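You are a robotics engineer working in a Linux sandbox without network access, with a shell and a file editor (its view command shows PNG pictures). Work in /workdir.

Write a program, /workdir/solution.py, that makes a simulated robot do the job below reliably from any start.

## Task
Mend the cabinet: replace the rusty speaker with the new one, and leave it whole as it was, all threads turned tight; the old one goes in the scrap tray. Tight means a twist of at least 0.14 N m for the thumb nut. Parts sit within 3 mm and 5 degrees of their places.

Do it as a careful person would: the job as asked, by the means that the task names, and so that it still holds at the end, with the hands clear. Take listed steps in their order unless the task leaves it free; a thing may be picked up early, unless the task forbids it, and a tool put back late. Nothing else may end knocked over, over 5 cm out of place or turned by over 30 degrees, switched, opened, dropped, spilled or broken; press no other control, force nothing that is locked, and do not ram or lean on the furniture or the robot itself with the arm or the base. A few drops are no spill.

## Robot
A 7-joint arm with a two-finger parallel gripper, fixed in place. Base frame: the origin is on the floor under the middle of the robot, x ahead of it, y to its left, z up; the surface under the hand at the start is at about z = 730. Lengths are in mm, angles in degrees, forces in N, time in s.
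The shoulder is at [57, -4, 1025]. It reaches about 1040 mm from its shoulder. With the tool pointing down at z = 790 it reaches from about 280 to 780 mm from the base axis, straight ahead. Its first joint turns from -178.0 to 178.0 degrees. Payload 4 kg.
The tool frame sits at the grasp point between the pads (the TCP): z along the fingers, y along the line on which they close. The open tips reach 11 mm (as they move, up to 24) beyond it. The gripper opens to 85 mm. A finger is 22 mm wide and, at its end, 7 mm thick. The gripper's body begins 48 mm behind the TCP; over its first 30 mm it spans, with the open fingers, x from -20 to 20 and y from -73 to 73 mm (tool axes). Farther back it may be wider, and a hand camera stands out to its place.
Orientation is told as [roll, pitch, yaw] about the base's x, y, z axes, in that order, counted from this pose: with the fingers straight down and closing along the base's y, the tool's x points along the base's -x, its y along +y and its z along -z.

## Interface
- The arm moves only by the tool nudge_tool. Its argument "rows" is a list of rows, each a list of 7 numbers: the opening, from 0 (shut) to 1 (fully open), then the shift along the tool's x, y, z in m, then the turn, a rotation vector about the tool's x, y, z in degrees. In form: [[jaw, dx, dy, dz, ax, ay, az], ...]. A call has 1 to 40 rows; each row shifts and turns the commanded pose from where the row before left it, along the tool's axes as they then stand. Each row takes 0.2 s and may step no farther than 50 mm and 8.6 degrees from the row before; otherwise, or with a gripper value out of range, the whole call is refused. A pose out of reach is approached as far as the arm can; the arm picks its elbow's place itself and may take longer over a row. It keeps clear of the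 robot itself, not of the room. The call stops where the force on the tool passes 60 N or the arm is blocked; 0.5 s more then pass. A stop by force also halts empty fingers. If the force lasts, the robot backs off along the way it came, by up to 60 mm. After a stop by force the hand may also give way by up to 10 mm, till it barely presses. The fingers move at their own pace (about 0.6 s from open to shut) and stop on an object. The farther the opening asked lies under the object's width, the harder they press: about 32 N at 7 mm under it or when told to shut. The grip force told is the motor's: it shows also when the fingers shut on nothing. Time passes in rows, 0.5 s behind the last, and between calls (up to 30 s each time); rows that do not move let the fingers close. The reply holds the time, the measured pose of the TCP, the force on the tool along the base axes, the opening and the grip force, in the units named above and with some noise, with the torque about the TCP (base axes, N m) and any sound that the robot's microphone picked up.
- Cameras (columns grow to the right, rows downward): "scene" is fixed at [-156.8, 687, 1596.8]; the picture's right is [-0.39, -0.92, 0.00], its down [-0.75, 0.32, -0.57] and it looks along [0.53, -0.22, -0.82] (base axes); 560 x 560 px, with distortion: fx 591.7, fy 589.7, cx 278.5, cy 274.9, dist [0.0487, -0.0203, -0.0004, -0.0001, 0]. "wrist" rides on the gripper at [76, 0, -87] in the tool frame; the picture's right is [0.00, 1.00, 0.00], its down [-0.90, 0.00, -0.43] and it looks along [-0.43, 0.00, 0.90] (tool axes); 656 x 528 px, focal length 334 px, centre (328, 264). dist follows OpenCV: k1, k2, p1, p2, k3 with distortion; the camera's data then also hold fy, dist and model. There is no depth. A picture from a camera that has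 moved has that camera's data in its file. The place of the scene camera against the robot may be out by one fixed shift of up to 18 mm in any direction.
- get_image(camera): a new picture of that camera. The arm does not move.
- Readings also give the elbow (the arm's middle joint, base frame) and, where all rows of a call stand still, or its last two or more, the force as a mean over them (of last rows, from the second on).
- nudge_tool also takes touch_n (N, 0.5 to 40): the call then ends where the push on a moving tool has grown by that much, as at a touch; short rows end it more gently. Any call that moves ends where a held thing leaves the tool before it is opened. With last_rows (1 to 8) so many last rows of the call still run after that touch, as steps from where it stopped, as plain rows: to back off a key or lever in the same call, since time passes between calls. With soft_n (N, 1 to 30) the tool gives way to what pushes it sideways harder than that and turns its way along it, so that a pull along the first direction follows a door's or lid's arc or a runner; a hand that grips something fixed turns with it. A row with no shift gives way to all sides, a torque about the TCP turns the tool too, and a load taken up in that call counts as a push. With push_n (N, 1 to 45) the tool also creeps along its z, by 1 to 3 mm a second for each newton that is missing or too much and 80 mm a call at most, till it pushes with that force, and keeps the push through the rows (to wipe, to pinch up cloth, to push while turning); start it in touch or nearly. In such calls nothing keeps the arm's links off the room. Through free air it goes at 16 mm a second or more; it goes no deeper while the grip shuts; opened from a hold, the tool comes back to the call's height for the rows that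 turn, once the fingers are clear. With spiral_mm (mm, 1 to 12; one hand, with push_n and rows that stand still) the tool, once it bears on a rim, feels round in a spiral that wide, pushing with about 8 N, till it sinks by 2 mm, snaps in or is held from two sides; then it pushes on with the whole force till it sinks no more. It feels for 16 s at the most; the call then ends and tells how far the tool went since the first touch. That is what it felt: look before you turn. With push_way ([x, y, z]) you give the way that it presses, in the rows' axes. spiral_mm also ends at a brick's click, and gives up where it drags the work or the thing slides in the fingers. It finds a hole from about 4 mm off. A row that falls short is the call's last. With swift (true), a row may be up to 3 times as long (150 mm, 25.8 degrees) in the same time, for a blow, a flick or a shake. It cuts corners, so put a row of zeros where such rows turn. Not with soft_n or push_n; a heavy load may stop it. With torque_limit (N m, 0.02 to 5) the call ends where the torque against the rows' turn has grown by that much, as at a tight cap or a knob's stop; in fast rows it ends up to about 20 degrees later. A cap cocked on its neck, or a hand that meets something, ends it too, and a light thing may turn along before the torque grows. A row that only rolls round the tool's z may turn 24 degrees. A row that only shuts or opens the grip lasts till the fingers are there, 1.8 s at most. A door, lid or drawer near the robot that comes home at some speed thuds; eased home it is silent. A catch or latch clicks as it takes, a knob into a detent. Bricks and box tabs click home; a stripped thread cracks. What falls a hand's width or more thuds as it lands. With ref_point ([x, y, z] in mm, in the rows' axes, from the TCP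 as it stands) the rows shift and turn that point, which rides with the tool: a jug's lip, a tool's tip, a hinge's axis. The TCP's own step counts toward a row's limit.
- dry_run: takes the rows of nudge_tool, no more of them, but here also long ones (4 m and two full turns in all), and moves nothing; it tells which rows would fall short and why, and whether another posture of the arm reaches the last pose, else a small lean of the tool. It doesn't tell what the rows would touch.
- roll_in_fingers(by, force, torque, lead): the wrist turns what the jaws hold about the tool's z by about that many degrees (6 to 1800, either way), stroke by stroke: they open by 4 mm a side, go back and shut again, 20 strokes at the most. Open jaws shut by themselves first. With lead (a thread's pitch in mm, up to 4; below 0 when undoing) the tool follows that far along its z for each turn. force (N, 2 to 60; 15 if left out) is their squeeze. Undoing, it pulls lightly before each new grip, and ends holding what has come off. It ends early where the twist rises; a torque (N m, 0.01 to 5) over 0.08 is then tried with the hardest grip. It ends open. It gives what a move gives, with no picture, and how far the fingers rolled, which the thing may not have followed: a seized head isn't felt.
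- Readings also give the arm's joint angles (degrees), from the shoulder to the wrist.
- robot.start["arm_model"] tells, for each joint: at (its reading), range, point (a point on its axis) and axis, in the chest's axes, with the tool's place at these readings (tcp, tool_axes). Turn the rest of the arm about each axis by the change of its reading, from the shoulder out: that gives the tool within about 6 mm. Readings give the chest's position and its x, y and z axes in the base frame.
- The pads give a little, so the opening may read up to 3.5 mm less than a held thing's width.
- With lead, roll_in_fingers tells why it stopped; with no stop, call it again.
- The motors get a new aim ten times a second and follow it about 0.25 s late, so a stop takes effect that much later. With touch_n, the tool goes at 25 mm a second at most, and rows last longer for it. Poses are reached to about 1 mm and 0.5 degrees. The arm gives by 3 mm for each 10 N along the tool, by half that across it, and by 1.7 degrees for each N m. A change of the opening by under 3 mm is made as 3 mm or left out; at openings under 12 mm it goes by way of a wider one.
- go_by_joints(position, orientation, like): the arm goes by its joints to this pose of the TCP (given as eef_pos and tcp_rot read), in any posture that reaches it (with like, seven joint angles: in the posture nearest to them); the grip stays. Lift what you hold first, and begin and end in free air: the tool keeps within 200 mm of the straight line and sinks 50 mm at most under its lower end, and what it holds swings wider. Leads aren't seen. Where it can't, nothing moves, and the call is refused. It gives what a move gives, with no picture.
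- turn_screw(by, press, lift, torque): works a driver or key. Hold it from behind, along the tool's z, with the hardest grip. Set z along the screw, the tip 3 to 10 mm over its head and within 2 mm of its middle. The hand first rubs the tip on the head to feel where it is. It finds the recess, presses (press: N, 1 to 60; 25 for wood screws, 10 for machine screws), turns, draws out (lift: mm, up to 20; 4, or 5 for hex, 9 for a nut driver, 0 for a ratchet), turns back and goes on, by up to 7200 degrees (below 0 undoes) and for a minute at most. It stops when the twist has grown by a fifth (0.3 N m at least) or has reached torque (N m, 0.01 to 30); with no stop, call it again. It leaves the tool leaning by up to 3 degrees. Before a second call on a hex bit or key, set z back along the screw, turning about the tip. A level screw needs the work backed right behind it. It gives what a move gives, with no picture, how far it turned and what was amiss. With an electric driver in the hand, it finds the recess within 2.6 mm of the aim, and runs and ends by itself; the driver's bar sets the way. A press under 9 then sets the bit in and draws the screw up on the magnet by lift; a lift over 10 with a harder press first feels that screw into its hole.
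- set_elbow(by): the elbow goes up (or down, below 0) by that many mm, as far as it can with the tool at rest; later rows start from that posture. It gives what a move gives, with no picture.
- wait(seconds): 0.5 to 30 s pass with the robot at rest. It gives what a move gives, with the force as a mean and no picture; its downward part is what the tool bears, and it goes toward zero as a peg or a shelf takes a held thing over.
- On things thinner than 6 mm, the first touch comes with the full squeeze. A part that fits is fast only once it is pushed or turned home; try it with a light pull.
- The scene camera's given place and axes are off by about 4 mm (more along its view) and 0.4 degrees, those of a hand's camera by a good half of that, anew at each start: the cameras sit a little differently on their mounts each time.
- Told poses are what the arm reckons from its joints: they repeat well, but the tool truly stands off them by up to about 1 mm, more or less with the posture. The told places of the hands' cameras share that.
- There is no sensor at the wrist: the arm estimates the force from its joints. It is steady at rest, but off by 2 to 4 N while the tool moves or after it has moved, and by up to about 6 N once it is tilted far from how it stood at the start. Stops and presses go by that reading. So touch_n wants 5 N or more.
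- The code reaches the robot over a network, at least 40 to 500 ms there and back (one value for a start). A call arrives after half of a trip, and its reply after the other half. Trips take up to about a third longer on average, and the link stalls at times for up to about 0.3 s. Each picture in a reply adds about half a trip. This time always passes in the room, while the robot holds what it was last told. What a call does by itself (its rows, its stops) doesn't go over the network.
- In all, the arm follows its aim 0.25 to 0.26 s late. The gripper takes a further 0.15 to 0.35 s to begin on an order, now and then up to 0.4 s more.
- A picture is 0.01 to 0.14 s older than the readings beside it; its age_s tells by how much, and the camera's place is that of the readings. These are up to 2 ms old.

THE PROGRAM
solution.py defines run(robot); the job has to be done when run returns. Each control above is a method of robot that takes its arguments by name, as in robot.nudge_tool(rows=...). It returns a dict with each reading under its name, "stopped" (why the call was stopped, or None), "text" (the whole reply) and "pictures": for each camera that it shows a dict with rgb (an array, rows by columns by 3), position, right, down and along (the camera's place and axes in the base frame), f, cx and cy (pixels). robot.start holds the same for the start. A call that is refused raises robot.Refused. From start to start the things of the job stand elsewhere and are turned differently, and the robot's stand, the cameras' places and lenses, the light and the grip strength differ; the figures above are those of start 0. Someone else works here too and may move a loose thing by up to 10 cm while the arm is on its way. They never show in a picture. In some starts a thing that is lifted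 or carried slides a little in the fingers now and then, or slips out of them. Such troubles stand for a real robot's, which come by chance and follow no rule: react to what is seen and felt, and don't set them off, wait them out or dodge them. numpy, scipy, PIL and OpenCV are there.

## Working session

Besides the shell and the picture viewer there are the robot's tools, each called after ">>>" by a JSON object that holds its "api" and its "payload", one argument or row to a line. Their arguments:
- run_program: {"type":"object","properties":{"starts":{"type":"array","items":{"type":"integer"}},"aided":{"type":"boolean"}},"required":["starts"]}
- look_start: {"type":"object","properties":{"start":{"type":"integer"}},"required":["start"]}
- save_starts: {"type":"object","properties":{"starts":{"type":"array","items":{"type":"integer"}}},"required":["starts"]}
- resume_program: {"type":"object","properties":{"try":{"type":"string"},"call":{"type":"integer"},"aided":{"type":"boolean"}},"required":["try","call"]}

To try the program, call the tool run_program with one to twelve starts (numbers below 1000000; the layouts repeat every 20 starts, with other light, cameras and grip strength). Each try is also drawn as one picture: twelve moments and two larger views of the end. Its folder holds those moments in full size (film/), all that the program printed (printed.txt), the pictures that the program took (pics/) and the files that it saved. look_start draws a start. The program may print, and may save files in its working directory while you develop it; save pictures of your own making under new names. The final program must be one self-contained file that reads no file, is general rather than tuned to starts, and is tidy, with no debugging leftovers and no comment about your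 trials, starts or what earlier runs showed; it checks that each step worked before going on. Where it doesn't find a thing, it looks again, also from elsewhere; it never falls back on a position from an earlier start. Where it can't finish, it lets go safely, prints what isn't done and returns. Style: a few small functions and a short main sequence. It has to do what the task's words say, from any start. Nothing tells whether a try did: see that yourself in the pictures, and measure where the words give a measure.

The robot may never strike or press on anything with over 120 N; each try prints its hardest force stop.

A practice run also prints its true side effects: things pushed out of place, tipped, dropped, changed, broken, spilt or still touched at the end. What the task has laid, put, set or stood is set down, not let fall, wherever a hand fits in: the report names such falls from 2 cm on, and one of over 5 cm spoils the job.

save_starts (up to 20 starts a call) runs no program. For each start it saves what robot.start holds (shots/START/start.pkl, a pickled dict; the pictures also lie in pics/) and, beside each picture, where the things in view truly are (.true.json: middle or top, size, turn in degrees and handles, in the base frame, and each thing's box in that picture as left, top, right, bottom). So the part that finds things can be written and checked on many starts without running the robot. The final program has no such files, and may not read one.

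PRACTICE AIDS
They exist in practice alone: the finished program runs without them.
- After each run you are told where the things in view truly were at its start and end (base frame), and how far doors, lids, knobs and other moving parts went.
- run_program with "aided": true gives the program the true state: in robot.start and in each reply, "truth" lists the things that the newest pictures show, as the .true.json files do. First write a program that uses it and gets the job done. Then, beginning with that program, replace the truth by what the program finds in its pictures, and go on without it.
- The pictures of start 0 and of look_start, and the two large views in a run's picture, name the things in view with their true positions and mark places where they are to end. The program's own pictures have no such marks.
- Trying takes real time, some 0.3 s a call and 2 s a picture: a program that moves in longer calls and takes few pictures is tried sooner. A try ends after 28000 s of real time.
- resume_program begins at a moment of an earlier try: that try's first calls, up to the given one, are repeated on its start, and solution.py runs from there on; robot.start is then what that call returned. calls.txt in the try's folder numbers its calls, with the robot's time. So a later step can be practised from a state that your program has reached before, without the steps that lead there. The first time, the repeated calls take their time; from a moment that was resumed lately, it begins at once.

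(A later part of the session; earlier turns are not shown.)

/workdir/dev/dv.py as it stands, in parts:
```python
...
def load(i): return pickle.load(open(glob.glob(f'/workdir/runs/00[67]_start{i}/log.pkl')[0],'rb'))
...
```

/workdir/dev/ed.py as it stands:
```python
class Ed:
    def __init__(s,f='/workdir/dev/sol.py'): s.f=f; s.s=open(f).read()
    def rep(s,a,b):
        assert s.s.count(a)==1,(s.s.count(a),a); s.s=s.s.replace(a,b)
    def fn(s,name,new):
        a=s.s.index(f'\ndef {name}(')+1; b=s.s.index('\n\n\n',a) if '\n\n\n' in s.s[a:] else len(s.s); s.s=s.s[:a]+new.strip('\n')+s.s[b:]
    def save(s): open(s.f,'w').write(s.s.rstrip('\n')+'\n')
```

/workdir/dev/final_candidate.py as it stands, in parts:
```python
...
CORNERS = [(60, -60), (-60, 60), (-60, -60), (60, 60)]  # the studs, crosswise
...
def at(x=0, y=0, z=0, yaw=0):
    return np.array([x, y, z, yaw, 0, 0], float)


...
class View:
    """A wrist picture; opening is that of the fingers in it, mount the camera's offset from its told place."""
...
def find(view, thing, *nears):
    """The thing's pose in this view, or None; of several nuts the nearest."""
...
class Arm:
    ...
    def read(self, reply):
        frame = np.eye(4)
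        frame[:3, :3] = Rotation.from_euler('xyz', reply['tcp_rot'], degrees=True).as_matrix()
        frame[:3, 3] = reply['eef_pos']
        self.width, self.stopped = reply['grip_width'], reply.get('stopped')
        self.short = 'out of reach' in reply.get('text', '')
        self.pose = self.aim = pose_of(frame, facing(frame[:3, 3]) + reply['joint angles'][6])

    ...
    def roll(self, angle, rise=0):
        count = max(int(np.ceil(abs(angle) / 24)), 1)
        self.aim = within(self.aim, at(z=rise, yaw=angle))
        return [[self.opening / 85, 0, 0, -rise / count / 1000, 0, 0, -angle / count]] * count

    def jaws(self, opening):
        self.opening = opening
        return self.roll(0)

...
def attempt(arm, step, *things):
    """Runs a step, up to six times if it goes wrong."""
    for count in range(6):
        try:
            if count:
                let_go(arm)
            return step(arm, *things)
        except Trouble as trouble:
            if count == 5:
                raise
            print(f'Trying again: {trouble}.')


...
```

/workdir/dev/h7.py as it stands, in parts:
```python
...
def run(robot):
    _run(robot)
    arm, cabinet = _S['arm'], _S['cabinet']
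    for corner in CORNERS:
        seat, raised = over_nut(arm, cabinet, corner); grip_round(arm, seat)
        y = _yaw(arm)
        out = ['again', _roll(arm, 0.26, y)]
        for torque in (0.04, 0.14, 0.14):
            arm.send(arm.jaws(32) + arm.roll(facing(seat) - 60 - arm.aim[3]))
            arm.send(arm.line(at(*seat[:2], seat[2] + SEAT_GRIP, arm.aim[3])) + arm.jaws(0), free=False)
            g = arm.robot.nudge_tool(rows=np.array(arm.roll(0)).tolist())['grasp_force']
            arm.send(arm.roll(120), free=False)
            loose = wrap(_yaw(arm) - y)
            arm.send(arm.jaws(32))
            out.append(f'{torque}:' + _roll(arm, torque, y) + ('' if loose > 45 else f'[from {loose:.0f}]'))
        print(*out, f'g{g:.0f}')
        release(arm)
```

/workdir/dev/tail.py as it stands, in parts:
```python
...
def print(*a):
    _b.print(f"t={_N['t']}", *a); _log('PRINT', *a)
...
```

>>> {"api": "run_program", "payload": {
  "starts": [120,121,123,125,126,130,131,133,137,138],
  "aided": true
}}

```text
start 120: the program ran to its end; ended at 1679 s after 704 calls; force stops 0; side effects: none; picture: runs/025_start120/film.png
truly, at the start (base frame, mm): new speaker middle [122.0, 547.0, 768.0], turned 49.0 degrees; thumb nut middle [293.0, 448.0, 768.0], turned -45.0 degrees; thumb nut middle [378.0, 533.0, 768.0], turned -45.0 degrees; thumb nut middle [378.0, 363.0, 768.0], turned -45.0 degrees; thumb nut middle [462.0, 448.0, 768.0], turned -45.0 degrees; rusty speaker middle [378.0, 448.0, 784.0], turned -45.0 degrees; scrap tray top [556.0, 263.0, 743.0], turned 135.0 degrees; grey job board middle [349.0, 420.0, 734.0], turned -45.0 degrees; speaker cabinet front middle [378.0, 448.0, 759.0], turned -45.0 degrees
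truly, at the end (base frame, mm): new speaker middle [375.0, 448.0, 784.0], turned -45.0 degrees; thumb nut middle [291.0, 448.0, 768.0], turned 15.0 degrees; thumb nut middle [376.0, 533.0, 768.0], turned 13.0 degrees; thumb nut middle [376.0, 363.0, 768.0], turned 23.0 degrees; thumb nut middle [461.0, 448.0, 768.0], turned 24.0 degrees; rusty speaker middle [554.0, 264.0, 772.0], turned -45.0 degrees; scrap tray top [555.0, 263.0, 743.0], turned 135.0 degrees; speaker cabinet front middle [376.0, 448.0, 759.0], turned -45.0 degrees; grey job board middle [348.0, 420.0, 734.0], turned -45.0 degrees; scrap tray middle [555.0, 263.0, 751.0], turned -45.0 degrees; leaflet middle [637.0, 688.0, 863.0], turned -60.0 degrees
The new speaker is in, its nuts are tight, and the rusty one is in the tray.
again -2(r208.0) 0.04:+42 0.14:+23 0.14:+21 g36
again -3(r2.0) 0.04:+26 0.14:+12 0.14:+7 g36
again -2(r2.0) 0.04:+34 0.14:+17 0.14:+13 g36
again -3(r21.0) 0.04:+34 0.14:+18 0.14:+12 g36

start 121: the program ran to its end; ended at 1715 s after 673 calls; force stops 0; side effects: none; picture: runs/025_start121/film.png
truly, at the start (base frame, mm): new speaker middle [166.0, 487.0, 768.0], turned 144.0 degrees; thumb nut middle [328.0, 413.0, 768.0], turned -45.0 degrees; thumb nut middle [413.0, 498.0, 768.0], turned -45.0 degrees; thumb nut middle [413.0, 328.0, 768.0], turned -45.0 degrees; thumb nut middle [498.0, 413.0, 768.0], turned -45.0 degrees; rusty speaker middle [413.0, 413.0, 784.0], turned -45.0 degrees; scrap tray top [591.0, 228.0, 743.0], turned 135.0 degrees; scrap tray middle [591.0, 228.0, 751.0], turned -45.0 degrees; speaker cabinet front middle [413.0, 413.0, 759.0], turned -45.0 degrees; grey job board middle [385.0, 385.0, 734.0], turned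 -45.0 degrees
truly, at the end (base frame, mm): new speaker middle [411.0, 414.0, 784.0], turned -45.0 degrees; thumb nut middle [327.0, 414.0, 768.0], turned 18.0 degrees; thumb nut middle [411.0, 499.0, 768.0], turned 13.0 degrees; thumb nut middle [412.0, 329.0, 768.0], turned 33.0 degrees; thumb nut middle [497.0, 414.0, 768.0], turned 32.0 degrees; rusty speaker middle [591.0, 230.0, 772.0], turned -45.0 degrees; scrap tray top [591.0, 229.0, 743.0], turned 135.0 degrees; speaker cabinet front middle [412.0, 414.0, 759.0], turned -45.0 degrees; grey job board middle [384.0, 386.0, 734.0], turned -45.0 degrees; scrap tray middle [591.0, 229.0, 751.0], turned -45.0 degrees; leaflet middle [556.0, 663.0, 863.0], turned -50.0 degrees
The new speaker is in, its nuts are tight, and the rusty one is in the tray.
again -8(r2.0) 0.04:+25 0.14:+8 0.14:+9 g38
again -6(r2.0) 0.04:+31 0.14:+5 0.14:+3 g38
again -3(r2.0) 0.04:+34 0.14:+14 0.14:+13 g38
again -1(r2.0) 0.04:+36 0.14:+16 0.14:+16 g38

start 123: the program ran to its end; ended at 1671 s after 677 calls; force stops 0; side effects: none; picture: runs/025_start123/film.png
truly, at the start (base frame, mm): new speaker middle [197.0, 619.0, 768.0], turned -125.0 degrees; thumb nut middle [363.0, 519.0, 768.0], turned -45.0 degrees; thumb nut middle [448.0, 604.0, 768.0], turned -45.0 degrees; thumb nut middle [448.0, 434.0, 768.0], turned -45.0 degrees; thumb nut middle [533.0, 519.0, 768.0], turned -45.0 degrees; rusty speaker middle [448.0, 519.0, 784.0], turned -45.0 degrees; scrap tray top [626.0, 334.0, 743.0], turned 135.0 degrees; scrap tray middle [626.0, 334.0, 751.0], turned -45.0 degrees
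truly, at the end (base frame, mm): new speaker middle [448.0, 516.0, 784.0], turned -45.0 degrees; thumb nut middle [363.0, 516.0, 768.0], turned 17.0 degrees; thumb nut middle [448.0, 601.0, 768.0], turned 20.0 degrees; thumb nut middle [448.0, 431.0, 768.0], turned 29.0 degrees; thumb nut middle [533.0, 516.0, 768.0], turned 29.0 degrees; rusty speaker middle [626.0, 332.0, 772.0], turned -45.0 degrees; scrap tray top [627.0, 332.0, 743.0], turned 135.0 degrees; speaker cabinet front middle [448.0, 516.0, 759.0], turned -45.0 degrees; grey job board middle [420.0, 489.0, 734.0], turned -45.0 degrees; leaflet middle [681.0, 670.0, 863.0], turned -40.0 degrees; scrap tray middle [627.0, 332.0, 751.0], turned -45.0 degrees
The new speaker is in, its nuts are tight, and the rusty one is in the tray.
again -4(r2.0) 0.04:+32 0.14:+17 0.14:+8 g41
again -12(r2.0) 0.04:+31 0.14:+0 0.14:+5 g41
again -9(r8.0) 0.04:+32 0.14:+11 0.14:+10 g41
again -1(r2.0) 0.04:+30 0.14:+12 0.14:+9 g41

start 125: the program ran to its end; ended at 1743 s after 731 calls; force stops 0; side effects: none; picture: runs/025_start125/film.png
truly, at the start (base frame, mm): new speaker middle [350.0, 657.0, 768.0], turned 133.0 degrees; thumb nut middle [399.0, 484.0, 768.0], turned -45.0 degrees; thumb nut middle [484.0, 569.0, 768.0], turned -45.0 degrees; thumb nut middle [484.0, 399.0, 768.0], turned -45.0 degrees; thumb nut middle [569.0, 484.0, 768.0], turned -45.0 degrees; rusty speaker middle [484.0, 484.0, 784.0], turned -45.0 degrees; scrap tray top [662.0, 298.0, 743.0], turned 135.0 degrees
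truly, at the end (base frame, mm): new speaker middle [482.0, 483.0, 784.0], turned -45.0 degrees; thumb nut middle [398.0, 484.0, 768.0], turned 17.0 degrees; thumb nut middle [483.0, 569.0, 768.0], turned 26.0 degrees; thumb nut middle [483.0, 399.0, 768.0], turned 23.0 degrees; thumb nut middle [568.0, 484.0, 768.0], turned 30.0 degrees; rusty speaker middle [661.0, 300.0, 772.0], turned -45.0 degrees; scrap tray top [662.0, 299.0, 743.0], turned 135.0 degrees; speaker cabinet front middle [483.0, 484.0, 759.0], turned -45.0 degrees; grey job board middle [455.0, 456.0, 734.0], turned -45.0 degrees; scrap tray middle [662.0, 299.0, 751.0], turned -45.0 degrees; leaflet middle [817.0, 625.0, 863.0], turned -31.0 degrees
The new speaker is in, its nuts are tight, and the rusty one is in the tray.
again -2(r11.0) 0.04:+34 0.14:+19 0.14:+8 g34
again -3(r2.0) 0.04:+30 0.14:+15 0.14:+20 g34
again -2(r1.0) 0.04:+32 0.14:+13 0.14:+12 g34
again -1(r2.0) 0.04:+30 0.14:+15 0.14:+10 g34

start 126: the program ran to its end; ended at 1658 s after 685 calls; force stops 0; side effects: none; picture: runs/025_start126/film.png
truly, at the start (base frame, mm): new speaker middle [271.0, 504.0, 768.0], turned 174.0 degrees; thumb nut middle [434.0, 378.0, 768.0], turned -45.0 degrees; thumb nut middle [519.0, 462.0, 768.0], turned -45.0 degrees; thumb nut middle [519.0, 293.0, 768.0], turned -45.0 degrees; thumb nut middle [604.0, 378.0, 768.0], turned -45.0 degrees; rusty speaker middle [519.0, 378.0, 784.0], turned -45.0 degrees; scrap tray top [697.0, 192.0, 743.0], turned 135.0 degrees; scrap tray middle [697.0, 192.0, 751.0], turned -45.0 degrees
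truly, at the end (base frame, mm): new speaker middle [520.0, 375.0, 784.0], turned -45.0 degrees; thumb nut middle [435.0, 376.0, 768.0], turned 30.0 degrees; thumb nut middle [520.0, 461.0, 768.0], turned 31.0 degrees; thumb nut middle [520.0, 291.0, 768.0], turned 42.0 degrees; thumb nut middle [605.0, 376.0, 768.0], turned 43.0 degrees; rusty speaker middle [699.0, 191.0, 772.0], turned -45.0 degrees; scrap tray top [698.0, 191.0, 743.0], turned 135.0 degrees; speaker cabinet front middle [520.0, 376.0, 759.0], turned -45.0 degrees; grey job board middle [492.0, 348.0, 734.0], turned -45.0 degrees; leaflet middle [741.0, 513.0, 863.0], turned -45.0 degrees; scrap tray middle [698.0, 191.0, 751.0], turned -45.0 degrees
The new speaker is in, its nuts are tight, and the rusty one is in the tray.
again -4(r2.0) 0.04:+29 0.14:+13 0.14:+5 g33
again -4(r2.0) 0.04:+21 0.14:+11 0.14:+7 g33
again -3(r2.0) 0.04:+36 0.14:+14 0.14:+7 g32
again -5(r17.0) 0.04:+27 0.14:+9 0.14:+12 g32

start 130: the program ran to its end; ended at 1654 s after 741 calls; force stops 0; side effects: none; picture: runs/025_start130/film.png
truly, at the start (base frame, mm): new speaker middle [345.0, 519.0, 768.0], turned 40.0 degrees; thumb nut middle [434.0, 378.0, 768.0], turned -45.0 degrees; thumb nut middle [519.0, 462.0, 768.0], turned -45.0 degrees; thumb nut middle [519.0, 293.0, 768.0], turned -45.0 degrees; thumb nut middle [604.0, 378.0, 768.0], turned -45.0 degrees; rusty speaker middle [519.0, 378.0, 784.0], turned -45.0 degrees; scrap tray top [697.0, 192.0, 743.0], turned 135.0 degrees
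truly, at the end (base frame, mm): new speaker middle [519.0, 378.0, 784.0], turned -45.0 degrees; thumb nut middle [435.0, 379.0, 768.0], turned 27.0 degrees; thumb nut middle [520.0, 463.0, 768.0], turned 29.0 degrees; thumb nut middle [519.0, 294.0, 768.0], turned 38.0 degrees; thumb nut middle [604.0, 378.0, 768.0], turned 44.0 degrees; rusty speaker middle [697.0, 195.0, 772.0], turned -45.0 degrees; scrap tray top [698.0, 193.0, 743.0], turned 135.0 degrees; speaker cabinet front middle [520.0, 378.0, 759.0], turned -45.0 degrees; grey job board middle [491.0, 350.0, 734.0], turned -45.0 degrees; scrap tray middle [698.0, 193.0, 751.0], turned -45.0 degrees; leaflet middle [767.0, 581.0, 863.0], turned -30.0 degrees
Stopped: 1.1329411764705881 is not a number from 0 to 1. Not done: tighten them.
again -1(r2.0) 0.04:+31 0.14:+14 0.14:+6 g39
again -3(r1.0) 0.04:+27 0.14:+9 0.14:+5 g39
again -5(r2.0) 0.04:+27 0.14:+13 0.14:+7 g40
again +177(r167.0) 0.04:-144[from -68] 0.14:-161[from -23] 0.14:-160[from -40] g40

start 131: the program ran to its end; ended at 1687 s after 723 calls; force stops 0; side effects: none; picture: runs/025_start131/film.png
truly, at the start (base frame, mm): new speaker middle [225.0, 692.0, 768.0], turned 135.0 degrees; thumb nut middle [328.0, 484.0, 768.0], turned -45.0 degrees; thumb nut middle [413.0, 569.0, 768.0], turned -45.0 degrees; thumb nut middle [413.0, 399.0, 768.0], turned -45.0 degrees; thumb nut middle [498.0, 484.0, 768.0], turned -45.0 degrees; rusty speaker middle [413.0, 484.0, 784.0], turned -45.0 degrees; scrap tray top [591.0, 298.0, 743.0], turned 135.0 degrees
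truly, at the end (base frame, mm): new speaker middle [414.0, 481.0, 784.0], turned -45.0 degrees; thumb nut middle [329.0, 481.0, 768.0], turned 16.0 degrees; thumb nut middle [414.0, 566.0, 768.0], turned 15.0 degrees; thumb nut middle [414.0, 396.0, 768.0], turned 17.0 degrees; thumb nut middle [499.0, 481.0, 768.0], turned 27.0 degrees; rusty speaker middle [593.0, 296.0, 772.0], turned -45.0 degrees; scrap tray top [592.0, 297.0, 743.0], turned 135.0 degrees; speaker cabinet front middle [414.0, 481.0, 759.0], turned -45.0 degrees; grey job board middle [386.0, 454.0, 734.0], turned -45.0 degrees; scrap tray middle [592.0, 297.0, 751.0], turned -45.0 degrees; leaflet middle [578.0, 766.0, 863.0], turned -63.0 degrees
The new speaker is in, its nuts are tight, and the rusty one is in the tray.
again -3(r2.0) 0.04:+35 0.14:+14 0.14:+18 g45
again -8(r1.0) 0.04:+29 0.14:+9 0.14:+10 g45
again -3(r11.0) 0.04:+37 0.14:+20 0.14:+17 g45
again -5(r2.0) 0.04:+28 0.14:+12 0.14:+5 g45

start 133: the program ran to its end; ended at 1675 s after 691 calls; force stops 0; side effects: none; picture: runs/025_start133/film.png
truly, at the start (base frame, mm): new speaker middle [267.0, 441.0, 768.0], turned 119.0 degrees; thumb nut middle [434.0, 307.0, 768.0], turned -45.0 degrees; thumb nut middle [519.0, 392.0, 768.0], turned -45.0 degrees; thumb nut middle [519.0, 222.0, 768.0], turned -45.0 degrees; thumb nut middle [604.0, 307.0, 768.0], turned -45.0 degrees; rusty speaker middle [519.0, 307.0, 784.0], turned -45.0 degrees; scrap tray top [697.0, 122.0, 743.0], turned 135.0 degrees; speaker cabinet front middle [519.0, 307.0, 759.0], turned -45.0 degrees; grey job board middle [491.0, 279.0, 734.0], turned -45.0 degrees; leaflet middle [628.0, 544.0, 863.0], turned -44.0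 degrees
truly, at the end (base frame, mm): new speaker middle [517.0, 305.0, 784.0], turned -45.0 degrees; thumb nut middle [433.0, 304.0, 768.0], turned 33.0 degrees; thumb nut middle [517.0, 389.0, 768.0], turned 25.0 degrees; thumb nut middle [518.0, 220.0, 768.0], turned 39.0 degrees; thumb nut middle [603.0, 305.0, 768.0], turned 45.0 degrees; rusty speaker middle [697.0, 121.0, 772.0], turned -45.0 degrees; scrap tray top [696.0, 121.0, 743.0], turned 135.0 degrees; speaker cabinet front middle [518.0, 305.0, 759.0], turned -45.0 degrees; grey job board middle [490.0, 278.0, 734.0], turned -45.0 degrees; scrap tray middle [696.0, 121.0, 751.0], turned -45.0 degrees; leaflet middle [628.0, 544.0, 863.0], turned -44.0 degrees
The new speaker is in, its nuts are tight, and the rusty one is in the tray.
again -8(r68.0) 0.04:+33 0.14:+15 0.14:+6 g35
again -10(r2.0) 0.04:+23 0.14:+4 0.14:-5 g36
again -5(r0.0) 0.04:+32 0.14:+13 0.14:+10 g36
again -5(r12.0) 0.04:+32 0.14:+15 0.14:+13 g36

start 137: the program ran to its end; ended at 1733 s after 693 calls; force stops 0; side effects: none; picture: runs/025_start137/film.png
truly, at the start (base frame, mm): new speaker middle [235.0, 742.0, 768.0], turned -121.0 degrees; thumb nut middle [363.0, 519.0, 768.0], turned -45.0 degrees; thumb nut middle [448.0, 604.0, 768.0], turned -45.0 degrees; thumb nut middle [448.0, 434.0, 768.0], turned -45.0 degrees; thumb nut middle [533.0, 519.0, 768.0], turned -45.0 degrees; rusty speaker middle [448.0, 519.0, 784.0], turned -45.0 degrees; scrap tray top [626.0, 334.0, 743.0], turned 135.0 degrees; grey job board middle [420.0, 491.0, 734.0], turned -45.0 degrees; speaker cabinet front middle [448.0, 519.0, 759.0], turned -45.0 degrees
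truly, at the end (base frame, mm): new speaker middle [446.0, 520.0, 784.0], turned -45.0 degrees; thumb nut middle [362.0, 520.0, 768.0], turned 18.0 degrees; thumb nut middle [446.0, 605.0, 768.0], turned 21.0 degrees; thumb nut middle [447.0, 435.0, 768.0], turned 25.0 degrees; thumb nut middle [531.0, 520.0, 768.0], turned 31.0 degrees; rusty speaker middle [625.0, 335.0, 772.0], turned -45.0 degrees; scrap tray top [625.0, 335.0, 743.0], turned 135.0 degrees; speaker cabinet front middle [447.0, 520.0, 759.0], turned -45.0 degrees; grey job board middle [419.0, 492.0, 734.0], turned -45.0 degrees; scrap tray middle [625.0, 335.0, 751.0], turned -45.0 degrees; leaflet middle [715.0, 704.0, 863.0], turned -38.0 degrees
The new speaker is in, its nuts are tight, and the rusty one is in the tray.
again +0(r2.0) 0.04:+37 0.14:+22 0.14:+16 g43
again -16(r2.0) 0.04:+23 0.14:+0 0.14:+3 g43
again +0(r2.0) 0.04:+40 0.14:+10 0.14:+13 g42
again -2(r2.0) 0.04:+25 0.14:+9 0.14:+10 g43

start 138: the program ran to its end; ended at 1883 s after 701 calls; force stops 0; side effects: none; picture: runs/025_start138/film.png
truly, at the start (base frame, mm): new speaker middle [356.0, 637.0, 768.0], turned -160.0 degrees; thumb nut middle [470.0, 413.0, 768.0], turned -45.0 degrees; thumb nut middle [554.0, 498.0, 768.0], turned -45.0 degrees; thumb nut middle [554.0, 328.0, 768.0], turned -45.0 degrees; thumb nut middle [639.0, 413.0, 768.0], turned -45.0 degrees; rusty speaker middle [554.0, 413.0, 784.0], turned -45.0 degrees; scrap tray top [733.0, 228.0, 743.0], turned 135.0 degrees
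truly, at the end (base frame, mm): new speaker middle [555.0, 414.0, 784.0], turned -45.0 degrees; thumb nut middle [471.0, 414.0, 768.0], turned 14.0 degrees; thumb nut middle [556.0, 499.0, 768.0], turned 24.0 degrees; thumb nut middle [556.0, 329.0, 768.0], turned 34.0 degrees; thumb nut middle [641.0, 414.0, 768.0], turned 43.0 degrees; rusty speaker middle [735.0, 227.0, 772.0], turned -45.0 degrees; scrap tray top [734.0, 228.0, 743.0], turned 135.0 degrees; speaker cabinet front middle [556.0, 414.0, 759.0], turned -45.0 degrees; grey job board middle [528.0, 385.0, 734.0], turned -45.0 degrees; leaflet middle [785.0, 589.0, 863.0], turned -58.0 degrees; scrap tray middle [734.0, 228.0, 751.0], turned -45.0 degrees
Trying again: the fingers did not get round the new speaker.
The new speaker is in, its nuts are tight, and the rusty one is in the tray.
again +0(r2.0) 0.04:+44 0.14:+23 0.14:+17 g43
again -1(r2.0) 0.04:+32 0.14:+11 0.14:+7 g43
again -1(r1.0) 0.04:+45 0.14:+26 0.14:+18 g44
again -2(r22.0) 0.04:+26 0.14:+8 0.14:+15 g43
```

```bash
cd /workdir; cat runs/025_start130/printed.txt; grep -n 'roll_in' runs/025_start130/calls.txt | head -12; python3 - <<'EOF'
L=open('runs/025_start130/calls.txt').read().split('\n')
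i=[k for k,l in enumerate(L) if 'roll_in' in l]
print('\n'.join(L[i[2]-2:i[2]+45]))
EOF
ls runs/025_start130/pics | tail -40 | tr '\n' ' '
```

```text
Stopped: 1.1329411764705881 is not a number from 0 to 1. Not done: tighten them.
again -1(r2.0) 0.04:+31 0.14:+14 0.14:+6 g39
again -3(r1.0) 0.04:+27 0.14:+9 0.14:+5 g39
again -5(r2.0) 0.04:+27 0.14:+13 0.14:+7 g40
again +177(r167.0) 0.04:-144[from -68] 0.14:-161[from -23] 0.14:-160[from -40] g40
536:536 1161.9 s roll_in_fingers
557:557 1202.0 s roll_in_fingers
578:578 1261.7 s roll_in_fingers
588:588 1284.4 s roll_in_fingers
596:596 1305.4 s roll_in_fingers
604:604 1328.8 s roll_in_fingers
612:612 1353.0 s roll_in_fingers
630:630 1378.7 s roll_in_fingers
638:638 1401.5 s roll_in_fingers
646:646 1424.8 s roll_in_fingers
654:654 1447.9 s roll_in_fingers
671:671 1472.7 s roll_in_fingers
576 1222.2 s nudge_tool
577 1223.0 s nudge_tool
578 1261.7 s roll_in_fingers
579 1263.4 s nudge_tool
580 1264.2 s nudge_tool
581 1268.0 s nudge_tool
582 1268.8 s nudge_tool
583 1268.8 s get_image
584 1269.9 s nudge_tool
585 1270.7 s nudge_tool
586 1272.4 s nudge_tool
587 1272.5 s get_image
588 1284.4 s roll_in_fingers
589 1284.5 s get_image
590 1285.9 s nudge_tool
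591 1287.5 s nudge_tool
592 1288.2 s nudge_tool
593 1290.4 s nudge_tool
594 1290.5 s get_image
595 1291.8 s nudge_tool
596 1305.4 s roll_in_fingers
597 1305.5 s get_image
598 1307.0 s nudge_tool
599 1308.4 s nudge_tool
600 1309.2 s nudge_tool
601 1311.3 s nudge_tool
602 1311.4 s get_image
603 1312.6 s nudge_tool
604 1328.8 s roll_in_fingers
605 1328.9 s get_image
606 1330.4 s nudge_tool
607 1331.8 s nudge_tool
608 1332.6 s nudge_tool
609 1334.8 s nudge_tool
610 1334.8 s get_image
611 1336.1 s nudge_tool
612 1353.0 s roll_in_fingers
613 1353.1 s get_image
614 1354.5 s nudge_tool
615 1355.3 s nudge_tool
616 1357.0 s nudge_tool
617 1357.8 s nudge_tool
618 1357.9 s get_image
619 1358.9 s nudge_tool
620 1359.7 s nudge_tool
621 1360.5 s nudge_tool
622 1361.2 s nudge_tool
714_wrist.json 714_wrist.png 717_wrist.json 717_wrist.png 722_wrist.json 722_wrist.png 732_wrist.json 732_wrist.png 734_wrist.json 734_wrist.png 739_wrist.json 739_wrist.png 743_wrist.json 743_wrist.png 748_wrist.json 748_wrist.png 751_wrist.json 751_wrist.png 756_wrist.json 756_wrist.png 759_wrist.json 759_wrist.png 764_wrist.json 764_wrist.png 775_wrist.json 775_wrist.png 778_wrist.json 778_wrist.png 783_wrist.json 783_wrist.png 786_wrist.json 786_wrist.png 791_wrist.json 791_wrist.png 794_wrist.json 794_wrist.png 799_wrist.json 799_wrist.png 802_wrist.json 802_wrist.png 
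```

View /workdir/runs/025_start130/film.png

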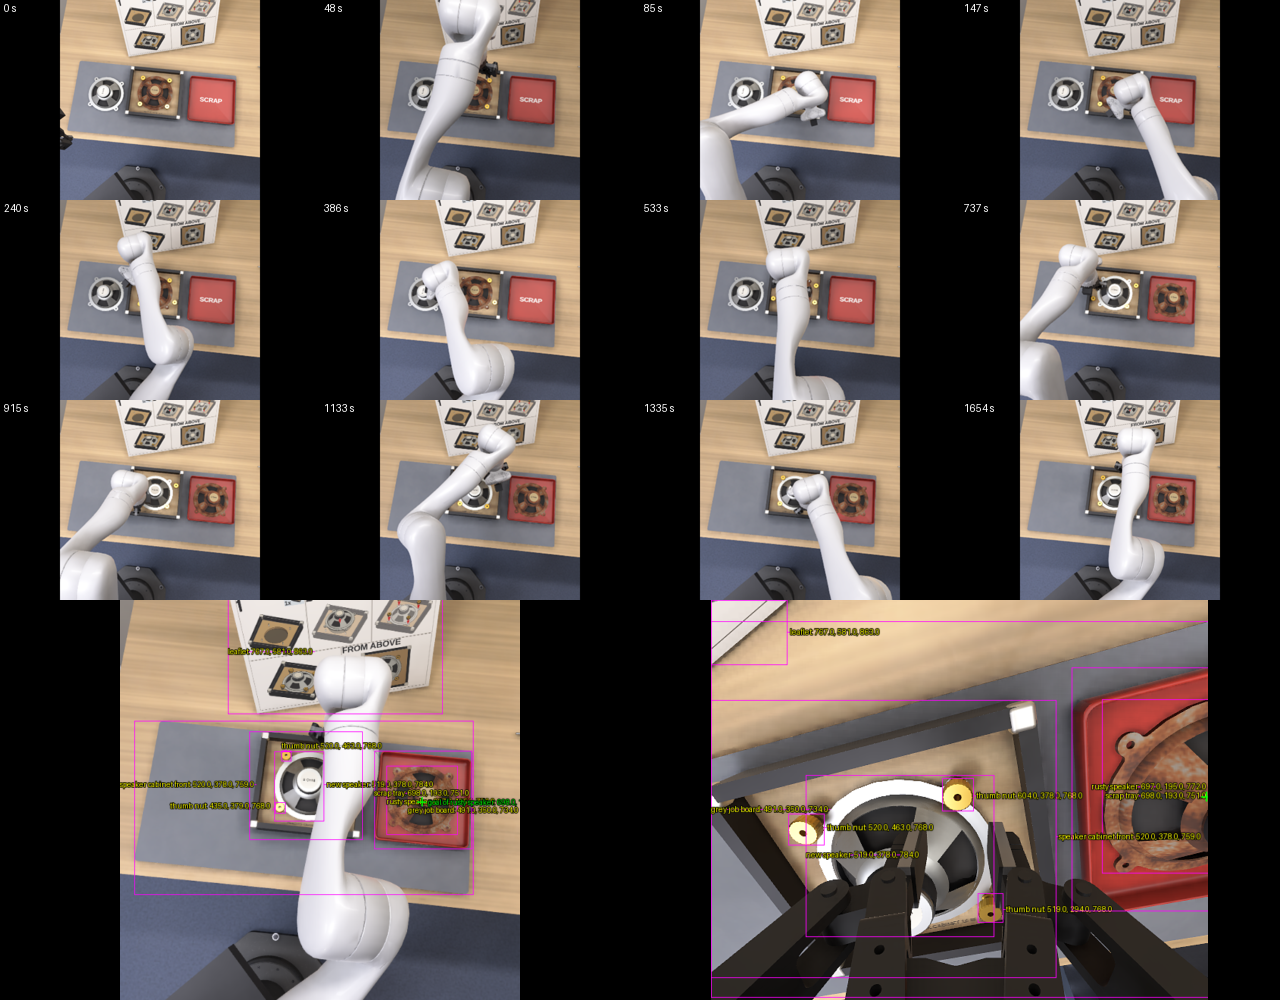

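```bash
cd /workdir; cat > solution.py <<'EOF'
def run(robot):
    print(robot.start['text'])
    r = robot.get_image(camera='wrist')
    print([(t['name'], t['centre'], t.get('yaw')) for t in r['truth'] if 'centre' in t and t['name'][:5] in ('thumb', 'speak', 'new s')])
EOF
```

```text
(no output)
```

>>> {"api": "resume_program", "payload": {
  "try": "025_start130",
  "call": 578,
  "aided": true
}}

```text
start 130: the program ran to its end; ended at 1262 s after 1 calls; force stops 0; side effects: cab speaker is still touched; picture: runs/026_start130/film.png
truly, at the start (base frame, mm): new speaker middle [345.0, 519.0, 768.0], turned 40.0 degrees; thumb nut middle [434.0, 378.0, 768.0], turned -45.0 degrees; thumb nut middle [519.0, 462.0, 768.0], turned -45.0 degrees; thumb nut middle [519.0, 293.0, 768.0], turned -45.0 degrees; thumb nut middle [604.0, 378.0, 768.0], turned -45.0 degrees; rusty speaker middle [519.0, 378.0, 784.0], turned -45.0 degrees; scrap tray top [697.0, 192.0, 743.0], turned 135.0 degrees
truly, at the end (base frame, mm): new speaker middle [519.0, 378.0, 784.0], turned -45.0 degrees; thumb nut middle [435.0, 379.0, 768.0], turned 20.0 degrees; thumb nut middle [520.0, 463.0, 768.0], turned 24.0 degrees; thumb nut middle [520.0, 294.0, 768.0], turned 32.0 degrees; thumb nut middle [604.0, 378.0, 769.0], turned -156.0 degrees; rusty speaker middle [697.0, 195.0, 772.0], turned -45.0 degrees; grey job board middle [491.0, 350.0, 734.0], turned -45.0 degrees; speaker cabinet front middle [520.0, 378.0, 759.0], turned -45.0 degrees; scrap tray middle [698.0, 193.0, 751.0], turned -45.0 degrees; leaflet middle [767.0, 581.0, 863.0], turned -30.0 degrees
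time_s: 1261.7
eef_pos: [434.2, 378.0, 796.3]
tcp_rot: [-0.9, 0.2, 94.4]
contact_force: [-1.4, -0.3, -1.6]
mean force: [-0.92, -0.07, -1.62]
ft_torque: [-0.09, 0.0, -0.15]
grip_width: 85.3
grasp_force: 0.0
joint angles: [66.2, 49.1, 35.7, 88.8, -33.0, 52.3, -105.3]
elbow: [196.0, 290.9, 1297.0]
chest position: [0.0, 0.0, 1024.6]
chest axes: [[1.0, 0.0, 0.0], [0.0, 1.0, 0.0], [0.0, 0.0, 1.0]]
fingers rolled: 164.0
strokes: 3
stopped: the twist at the wrist rose to the torque asked for
[('new speaker', [519.0, 378.0, 784.0], -45.0), ('thumb nut', [435.0, 379.0, 768.0], 20.0), ('thumb nut', [520.0, 463.0, 768.0], 24.0), ('thumb nut', [520.0, 294.0, 768.0], 32.0), ('thumb nut', [604.0, 378.0, 769.0], -156.0), ('speaker cabinet front', [520.0, 378.0, 759.0], -45.0)]
```

```bash
cd /workdir/dev; cat > /tmp/e2.py <<'EOF'
import sys; sys.path.insert(0,'/workdir/dev')
from ed import *
e=Ed()
e.rep("""        self.opening = opening
        return self.roll(0)""", """        self.opening = min(opening, 85)
        return self.roll(0)""")
e.rep("""        except Trouble as trouble:
            if count == 5:""", """        except (Trouble, arm.robot.Refused) as trouble:
            if count == 5:""")
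e.rep("""        for corner in CORNERS:
            attempt(arm, tighten, cabinet, corner)""", """        for corner in 2 * CORNERS:
            attempt(arm, tighten, cabinet, corner)""")
e.save()
EOF
python3 /tmp/e2.py; cd ..; ls runs/025_start138/film; awk '{print $3, $4}' runs/025_start138/calls.txt | head -0; grep -c get_image runs/025_start138/calls.txt; sed -n 215,300p runs/025_start138/calls.txt | grep get_image | tr '\n' ';'; ls runs/025_start138/pics | grep png | tr '\n' ' '
```

```text
00_0s.png
01_51s.png
02_102s.png
03_178s.png
04_284s.png
05_445s.png
06_624s.png
07_813s.png
08_1007s.png
09_1251s.png
10_1564s.png
11_1883s.png
86
232 661.4 s get_image;235 665.1 s get_image;238 670.4 s get_image;241 674.9 s get_image;245 684.3 s get_image;248 688.4 s get_image;250 691.3 s get_image;258 705.0 s get_image;262 714.2 s get_image;265 718.4 s get_image;267 721.0 s get_image;280 743.7 s get_image;290 760.8 s get_image;293 766.5 s get_image;000_scene.png 000_wrist.png 004_wrist.png 008_wrist.png 021_wrist.png 025_wrist.png 029_wrist.png 033_wrist.png 036_wrist.png 040_wrist.png 045_wrist.png 092_wrist.png 098_wrist.png 143_wrist.png 149_wrist.png 192_wrist.png 197_wrist.png 244_wrist.png 248_wrist.png 251_wrist.png 255_wrist.png 259_wrist.png 279_wrist.png 282_wrist.png 285_wrist.png 288_wrist.png 292_wrist.png 295_wrist.png 297_wrist.png 306_wrist.png 310_wrist.png 313_wrist.png 315_wrist.png 329_wrist.png 339_wrist.png 342_wrist.png 356_wrist.png 388_wrist.png 402_wrist.png 411_wrist.png 438_wrist.png 454_wrist.png 482_wrist.png 502_wrist.png 537_wrist.png 554_wrist.png 559_wrist.png 568_wrist.png 573_wrist.png 584_wrist.png 589_wrist.png 605_wrist.png 611_wrist.png 616_wrist.png 619_wrist.png 624_wrist.png 627_wrist.png 632_wrist.png 635_wrist.png 640_wrist.png 643_wrist.png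 649_wrist.png 660_wrist.png 662_wrist.png 667_wrist.png 670_wrist.png 675_wrist.png 678_wrist.png 684_wrist.png 687_wrist.png 692_wrist.png 703_wrist.png 705_wrist.png 710_wrist.png 713_wrist.png 719_wrist.png 722_wrist.png 727_wrist.png 730_wrist.png 735_wrist.png 739_wrist.png 741_wrist.png 746_wrist.png 750_wrist.png 755_wrist.png 758_wrist.png 763_wrist.png 766_wrist.png 
```

View /workdir/runs/025_start138/film.png

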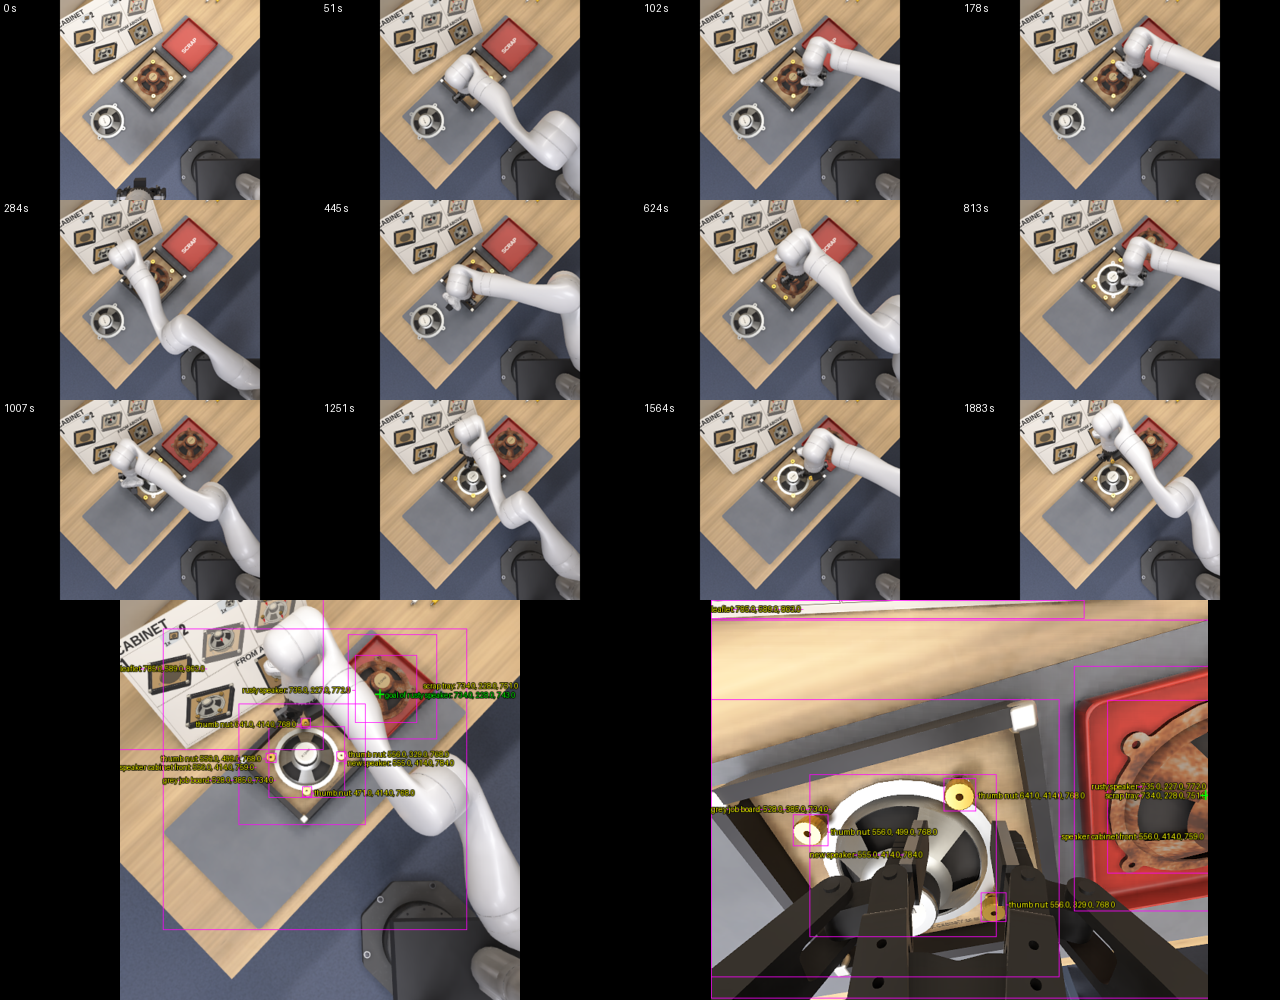

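```bash
cd /workdir; python3 - <<'EOF'
import cv2, json, numpy as np, sys
sys.path.insert(0,'dev'); import sol as S
ims=[]
for n in ('297','306','310','315'):
    p=f'runs/025_start138/pics/{n}_wrist'
    j=json.load(open(p+'.json')); im=cv2.imread(p+'.png')
    pic=dict(j); pic['rgb']=im[...,::-1]
    try:
        v=S.View(pic,85,np.zeros(6)); print(n,np.round(j['position']),S.find(v,S.NEW,S.at(356,637,739)))
    except Exception as ex: print(n,list(j),ex)
    ims.append(cv2.resize(im,(492,396)))
cv2.imwrite('dev/m138.png',np.vstack([np.hstack(ims[:2]),np.hstack(ims[2:])]))
EOF
sed -n 250,258p runs/025_start138/calls.txt
```

```text
297 [380. 676. 975.] [ 3.58545407e+02  6.37404664e+02  7.34182371e+02  2.00438791e+01
 -1.79481888e-01 -3.99523234e-01]
306 [ 594.  441. 1001.] [ 4.06583097e+02  5.88083217e+02  7.32710410e+02  1.95760057e+01
 -2.52033680e-01 -3.66646461e-01]
310 [ 383.  682. 1016.] [ 4.05558142e+02  5.88366545e+02  7.34959409e+02  1.96185646e+01
 -2.76915797e-01 -5.01773804e-01]
315 [430. 625. 976.] [ 4.05616707e+02  5.88381201e+02  7.34381757e+02  1.96042370e+01
 -1.81659898e-01 -3.88587432e-01]
250 691.3 s get_image
251 694.3 s nudge_tool
252 696.4 s nudge_tool
253 697.5 s nudge_tool
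254 699.6 s nudge_tool
255 701.1 s nudge_tool
256 703.6 s nudge_tool
257 704.6 s nudge_tool
258 705.0 s get_image
```

View /workdir/dev/m138.png

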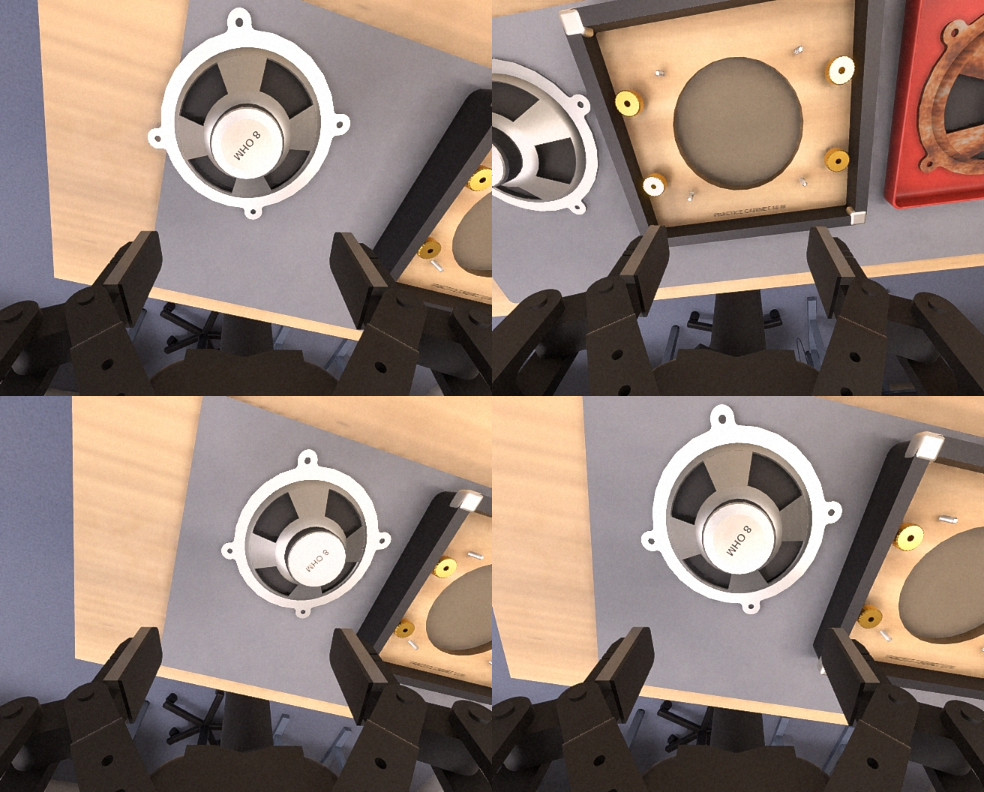

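```bash
cd /workdir/dev; cat > /tmp/e3.py <<'EOF'
import sys; sys.path.insert(0,'/workdir/dev')
from ed import *
e=Ed()
e.rep("""        for corner in 2 * CORNERS:
""", """        for corner in 2 * CORNERS:                        # twice round
""")
e.save()
EOF
python3 /tmp/e3.py; awk 'length>120{print FNR": "length}' sol.py; python3 - <<'EOF'
import ast, builtins, collections, re
src=open('/workdir/dev/sol.py').read(); t=ast.parse(src)
loads=collections.Counter(n.id for n in ast.walk(t) if isinstance(n,ast.Name) and isinstance(n.ctx,ast.Load))
attrs={n.attr for n in ast.walk(t) if isinstance(n,ast.Attribute)}
defs=set()
for n in ast.walk(t):
    if isinstance(n,(ast.FunctionDef,ast.ClassDef)): defs.add(n.name)
    elif isinstance(n,ast.Name) and isinstance(n.ctx,ast.Store): defs.add(n.id)
    elif isinstance(n,ast.arg): defs.add(n.arg)
    elif isinstance(n,ast.alias): defs.add((n.asname or n.name))
    elif isinstance(n,ast.ExceptHandler) and n.name: defs.add(n.name)
print('unused',[d for d in defs if not loads[d] and d not in attrs])
print('undefined',[l for l in loads if l not in defs and not hasattr(builtins,l)])
print(re.findall(r'.*(?:truth|open\(|pickle|dbg|start \d).*',src))
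EOF
cp sol.py ../solution.py; cp sol.py sol_v4.py; cd ..; python3 -c "import solution"; md5sum solution.py
```

```text
unused ['__init__', '_', 'run']
undefined []
[]
3aee7e046a11a17443ca8a3e9796dd11  solution.py
```

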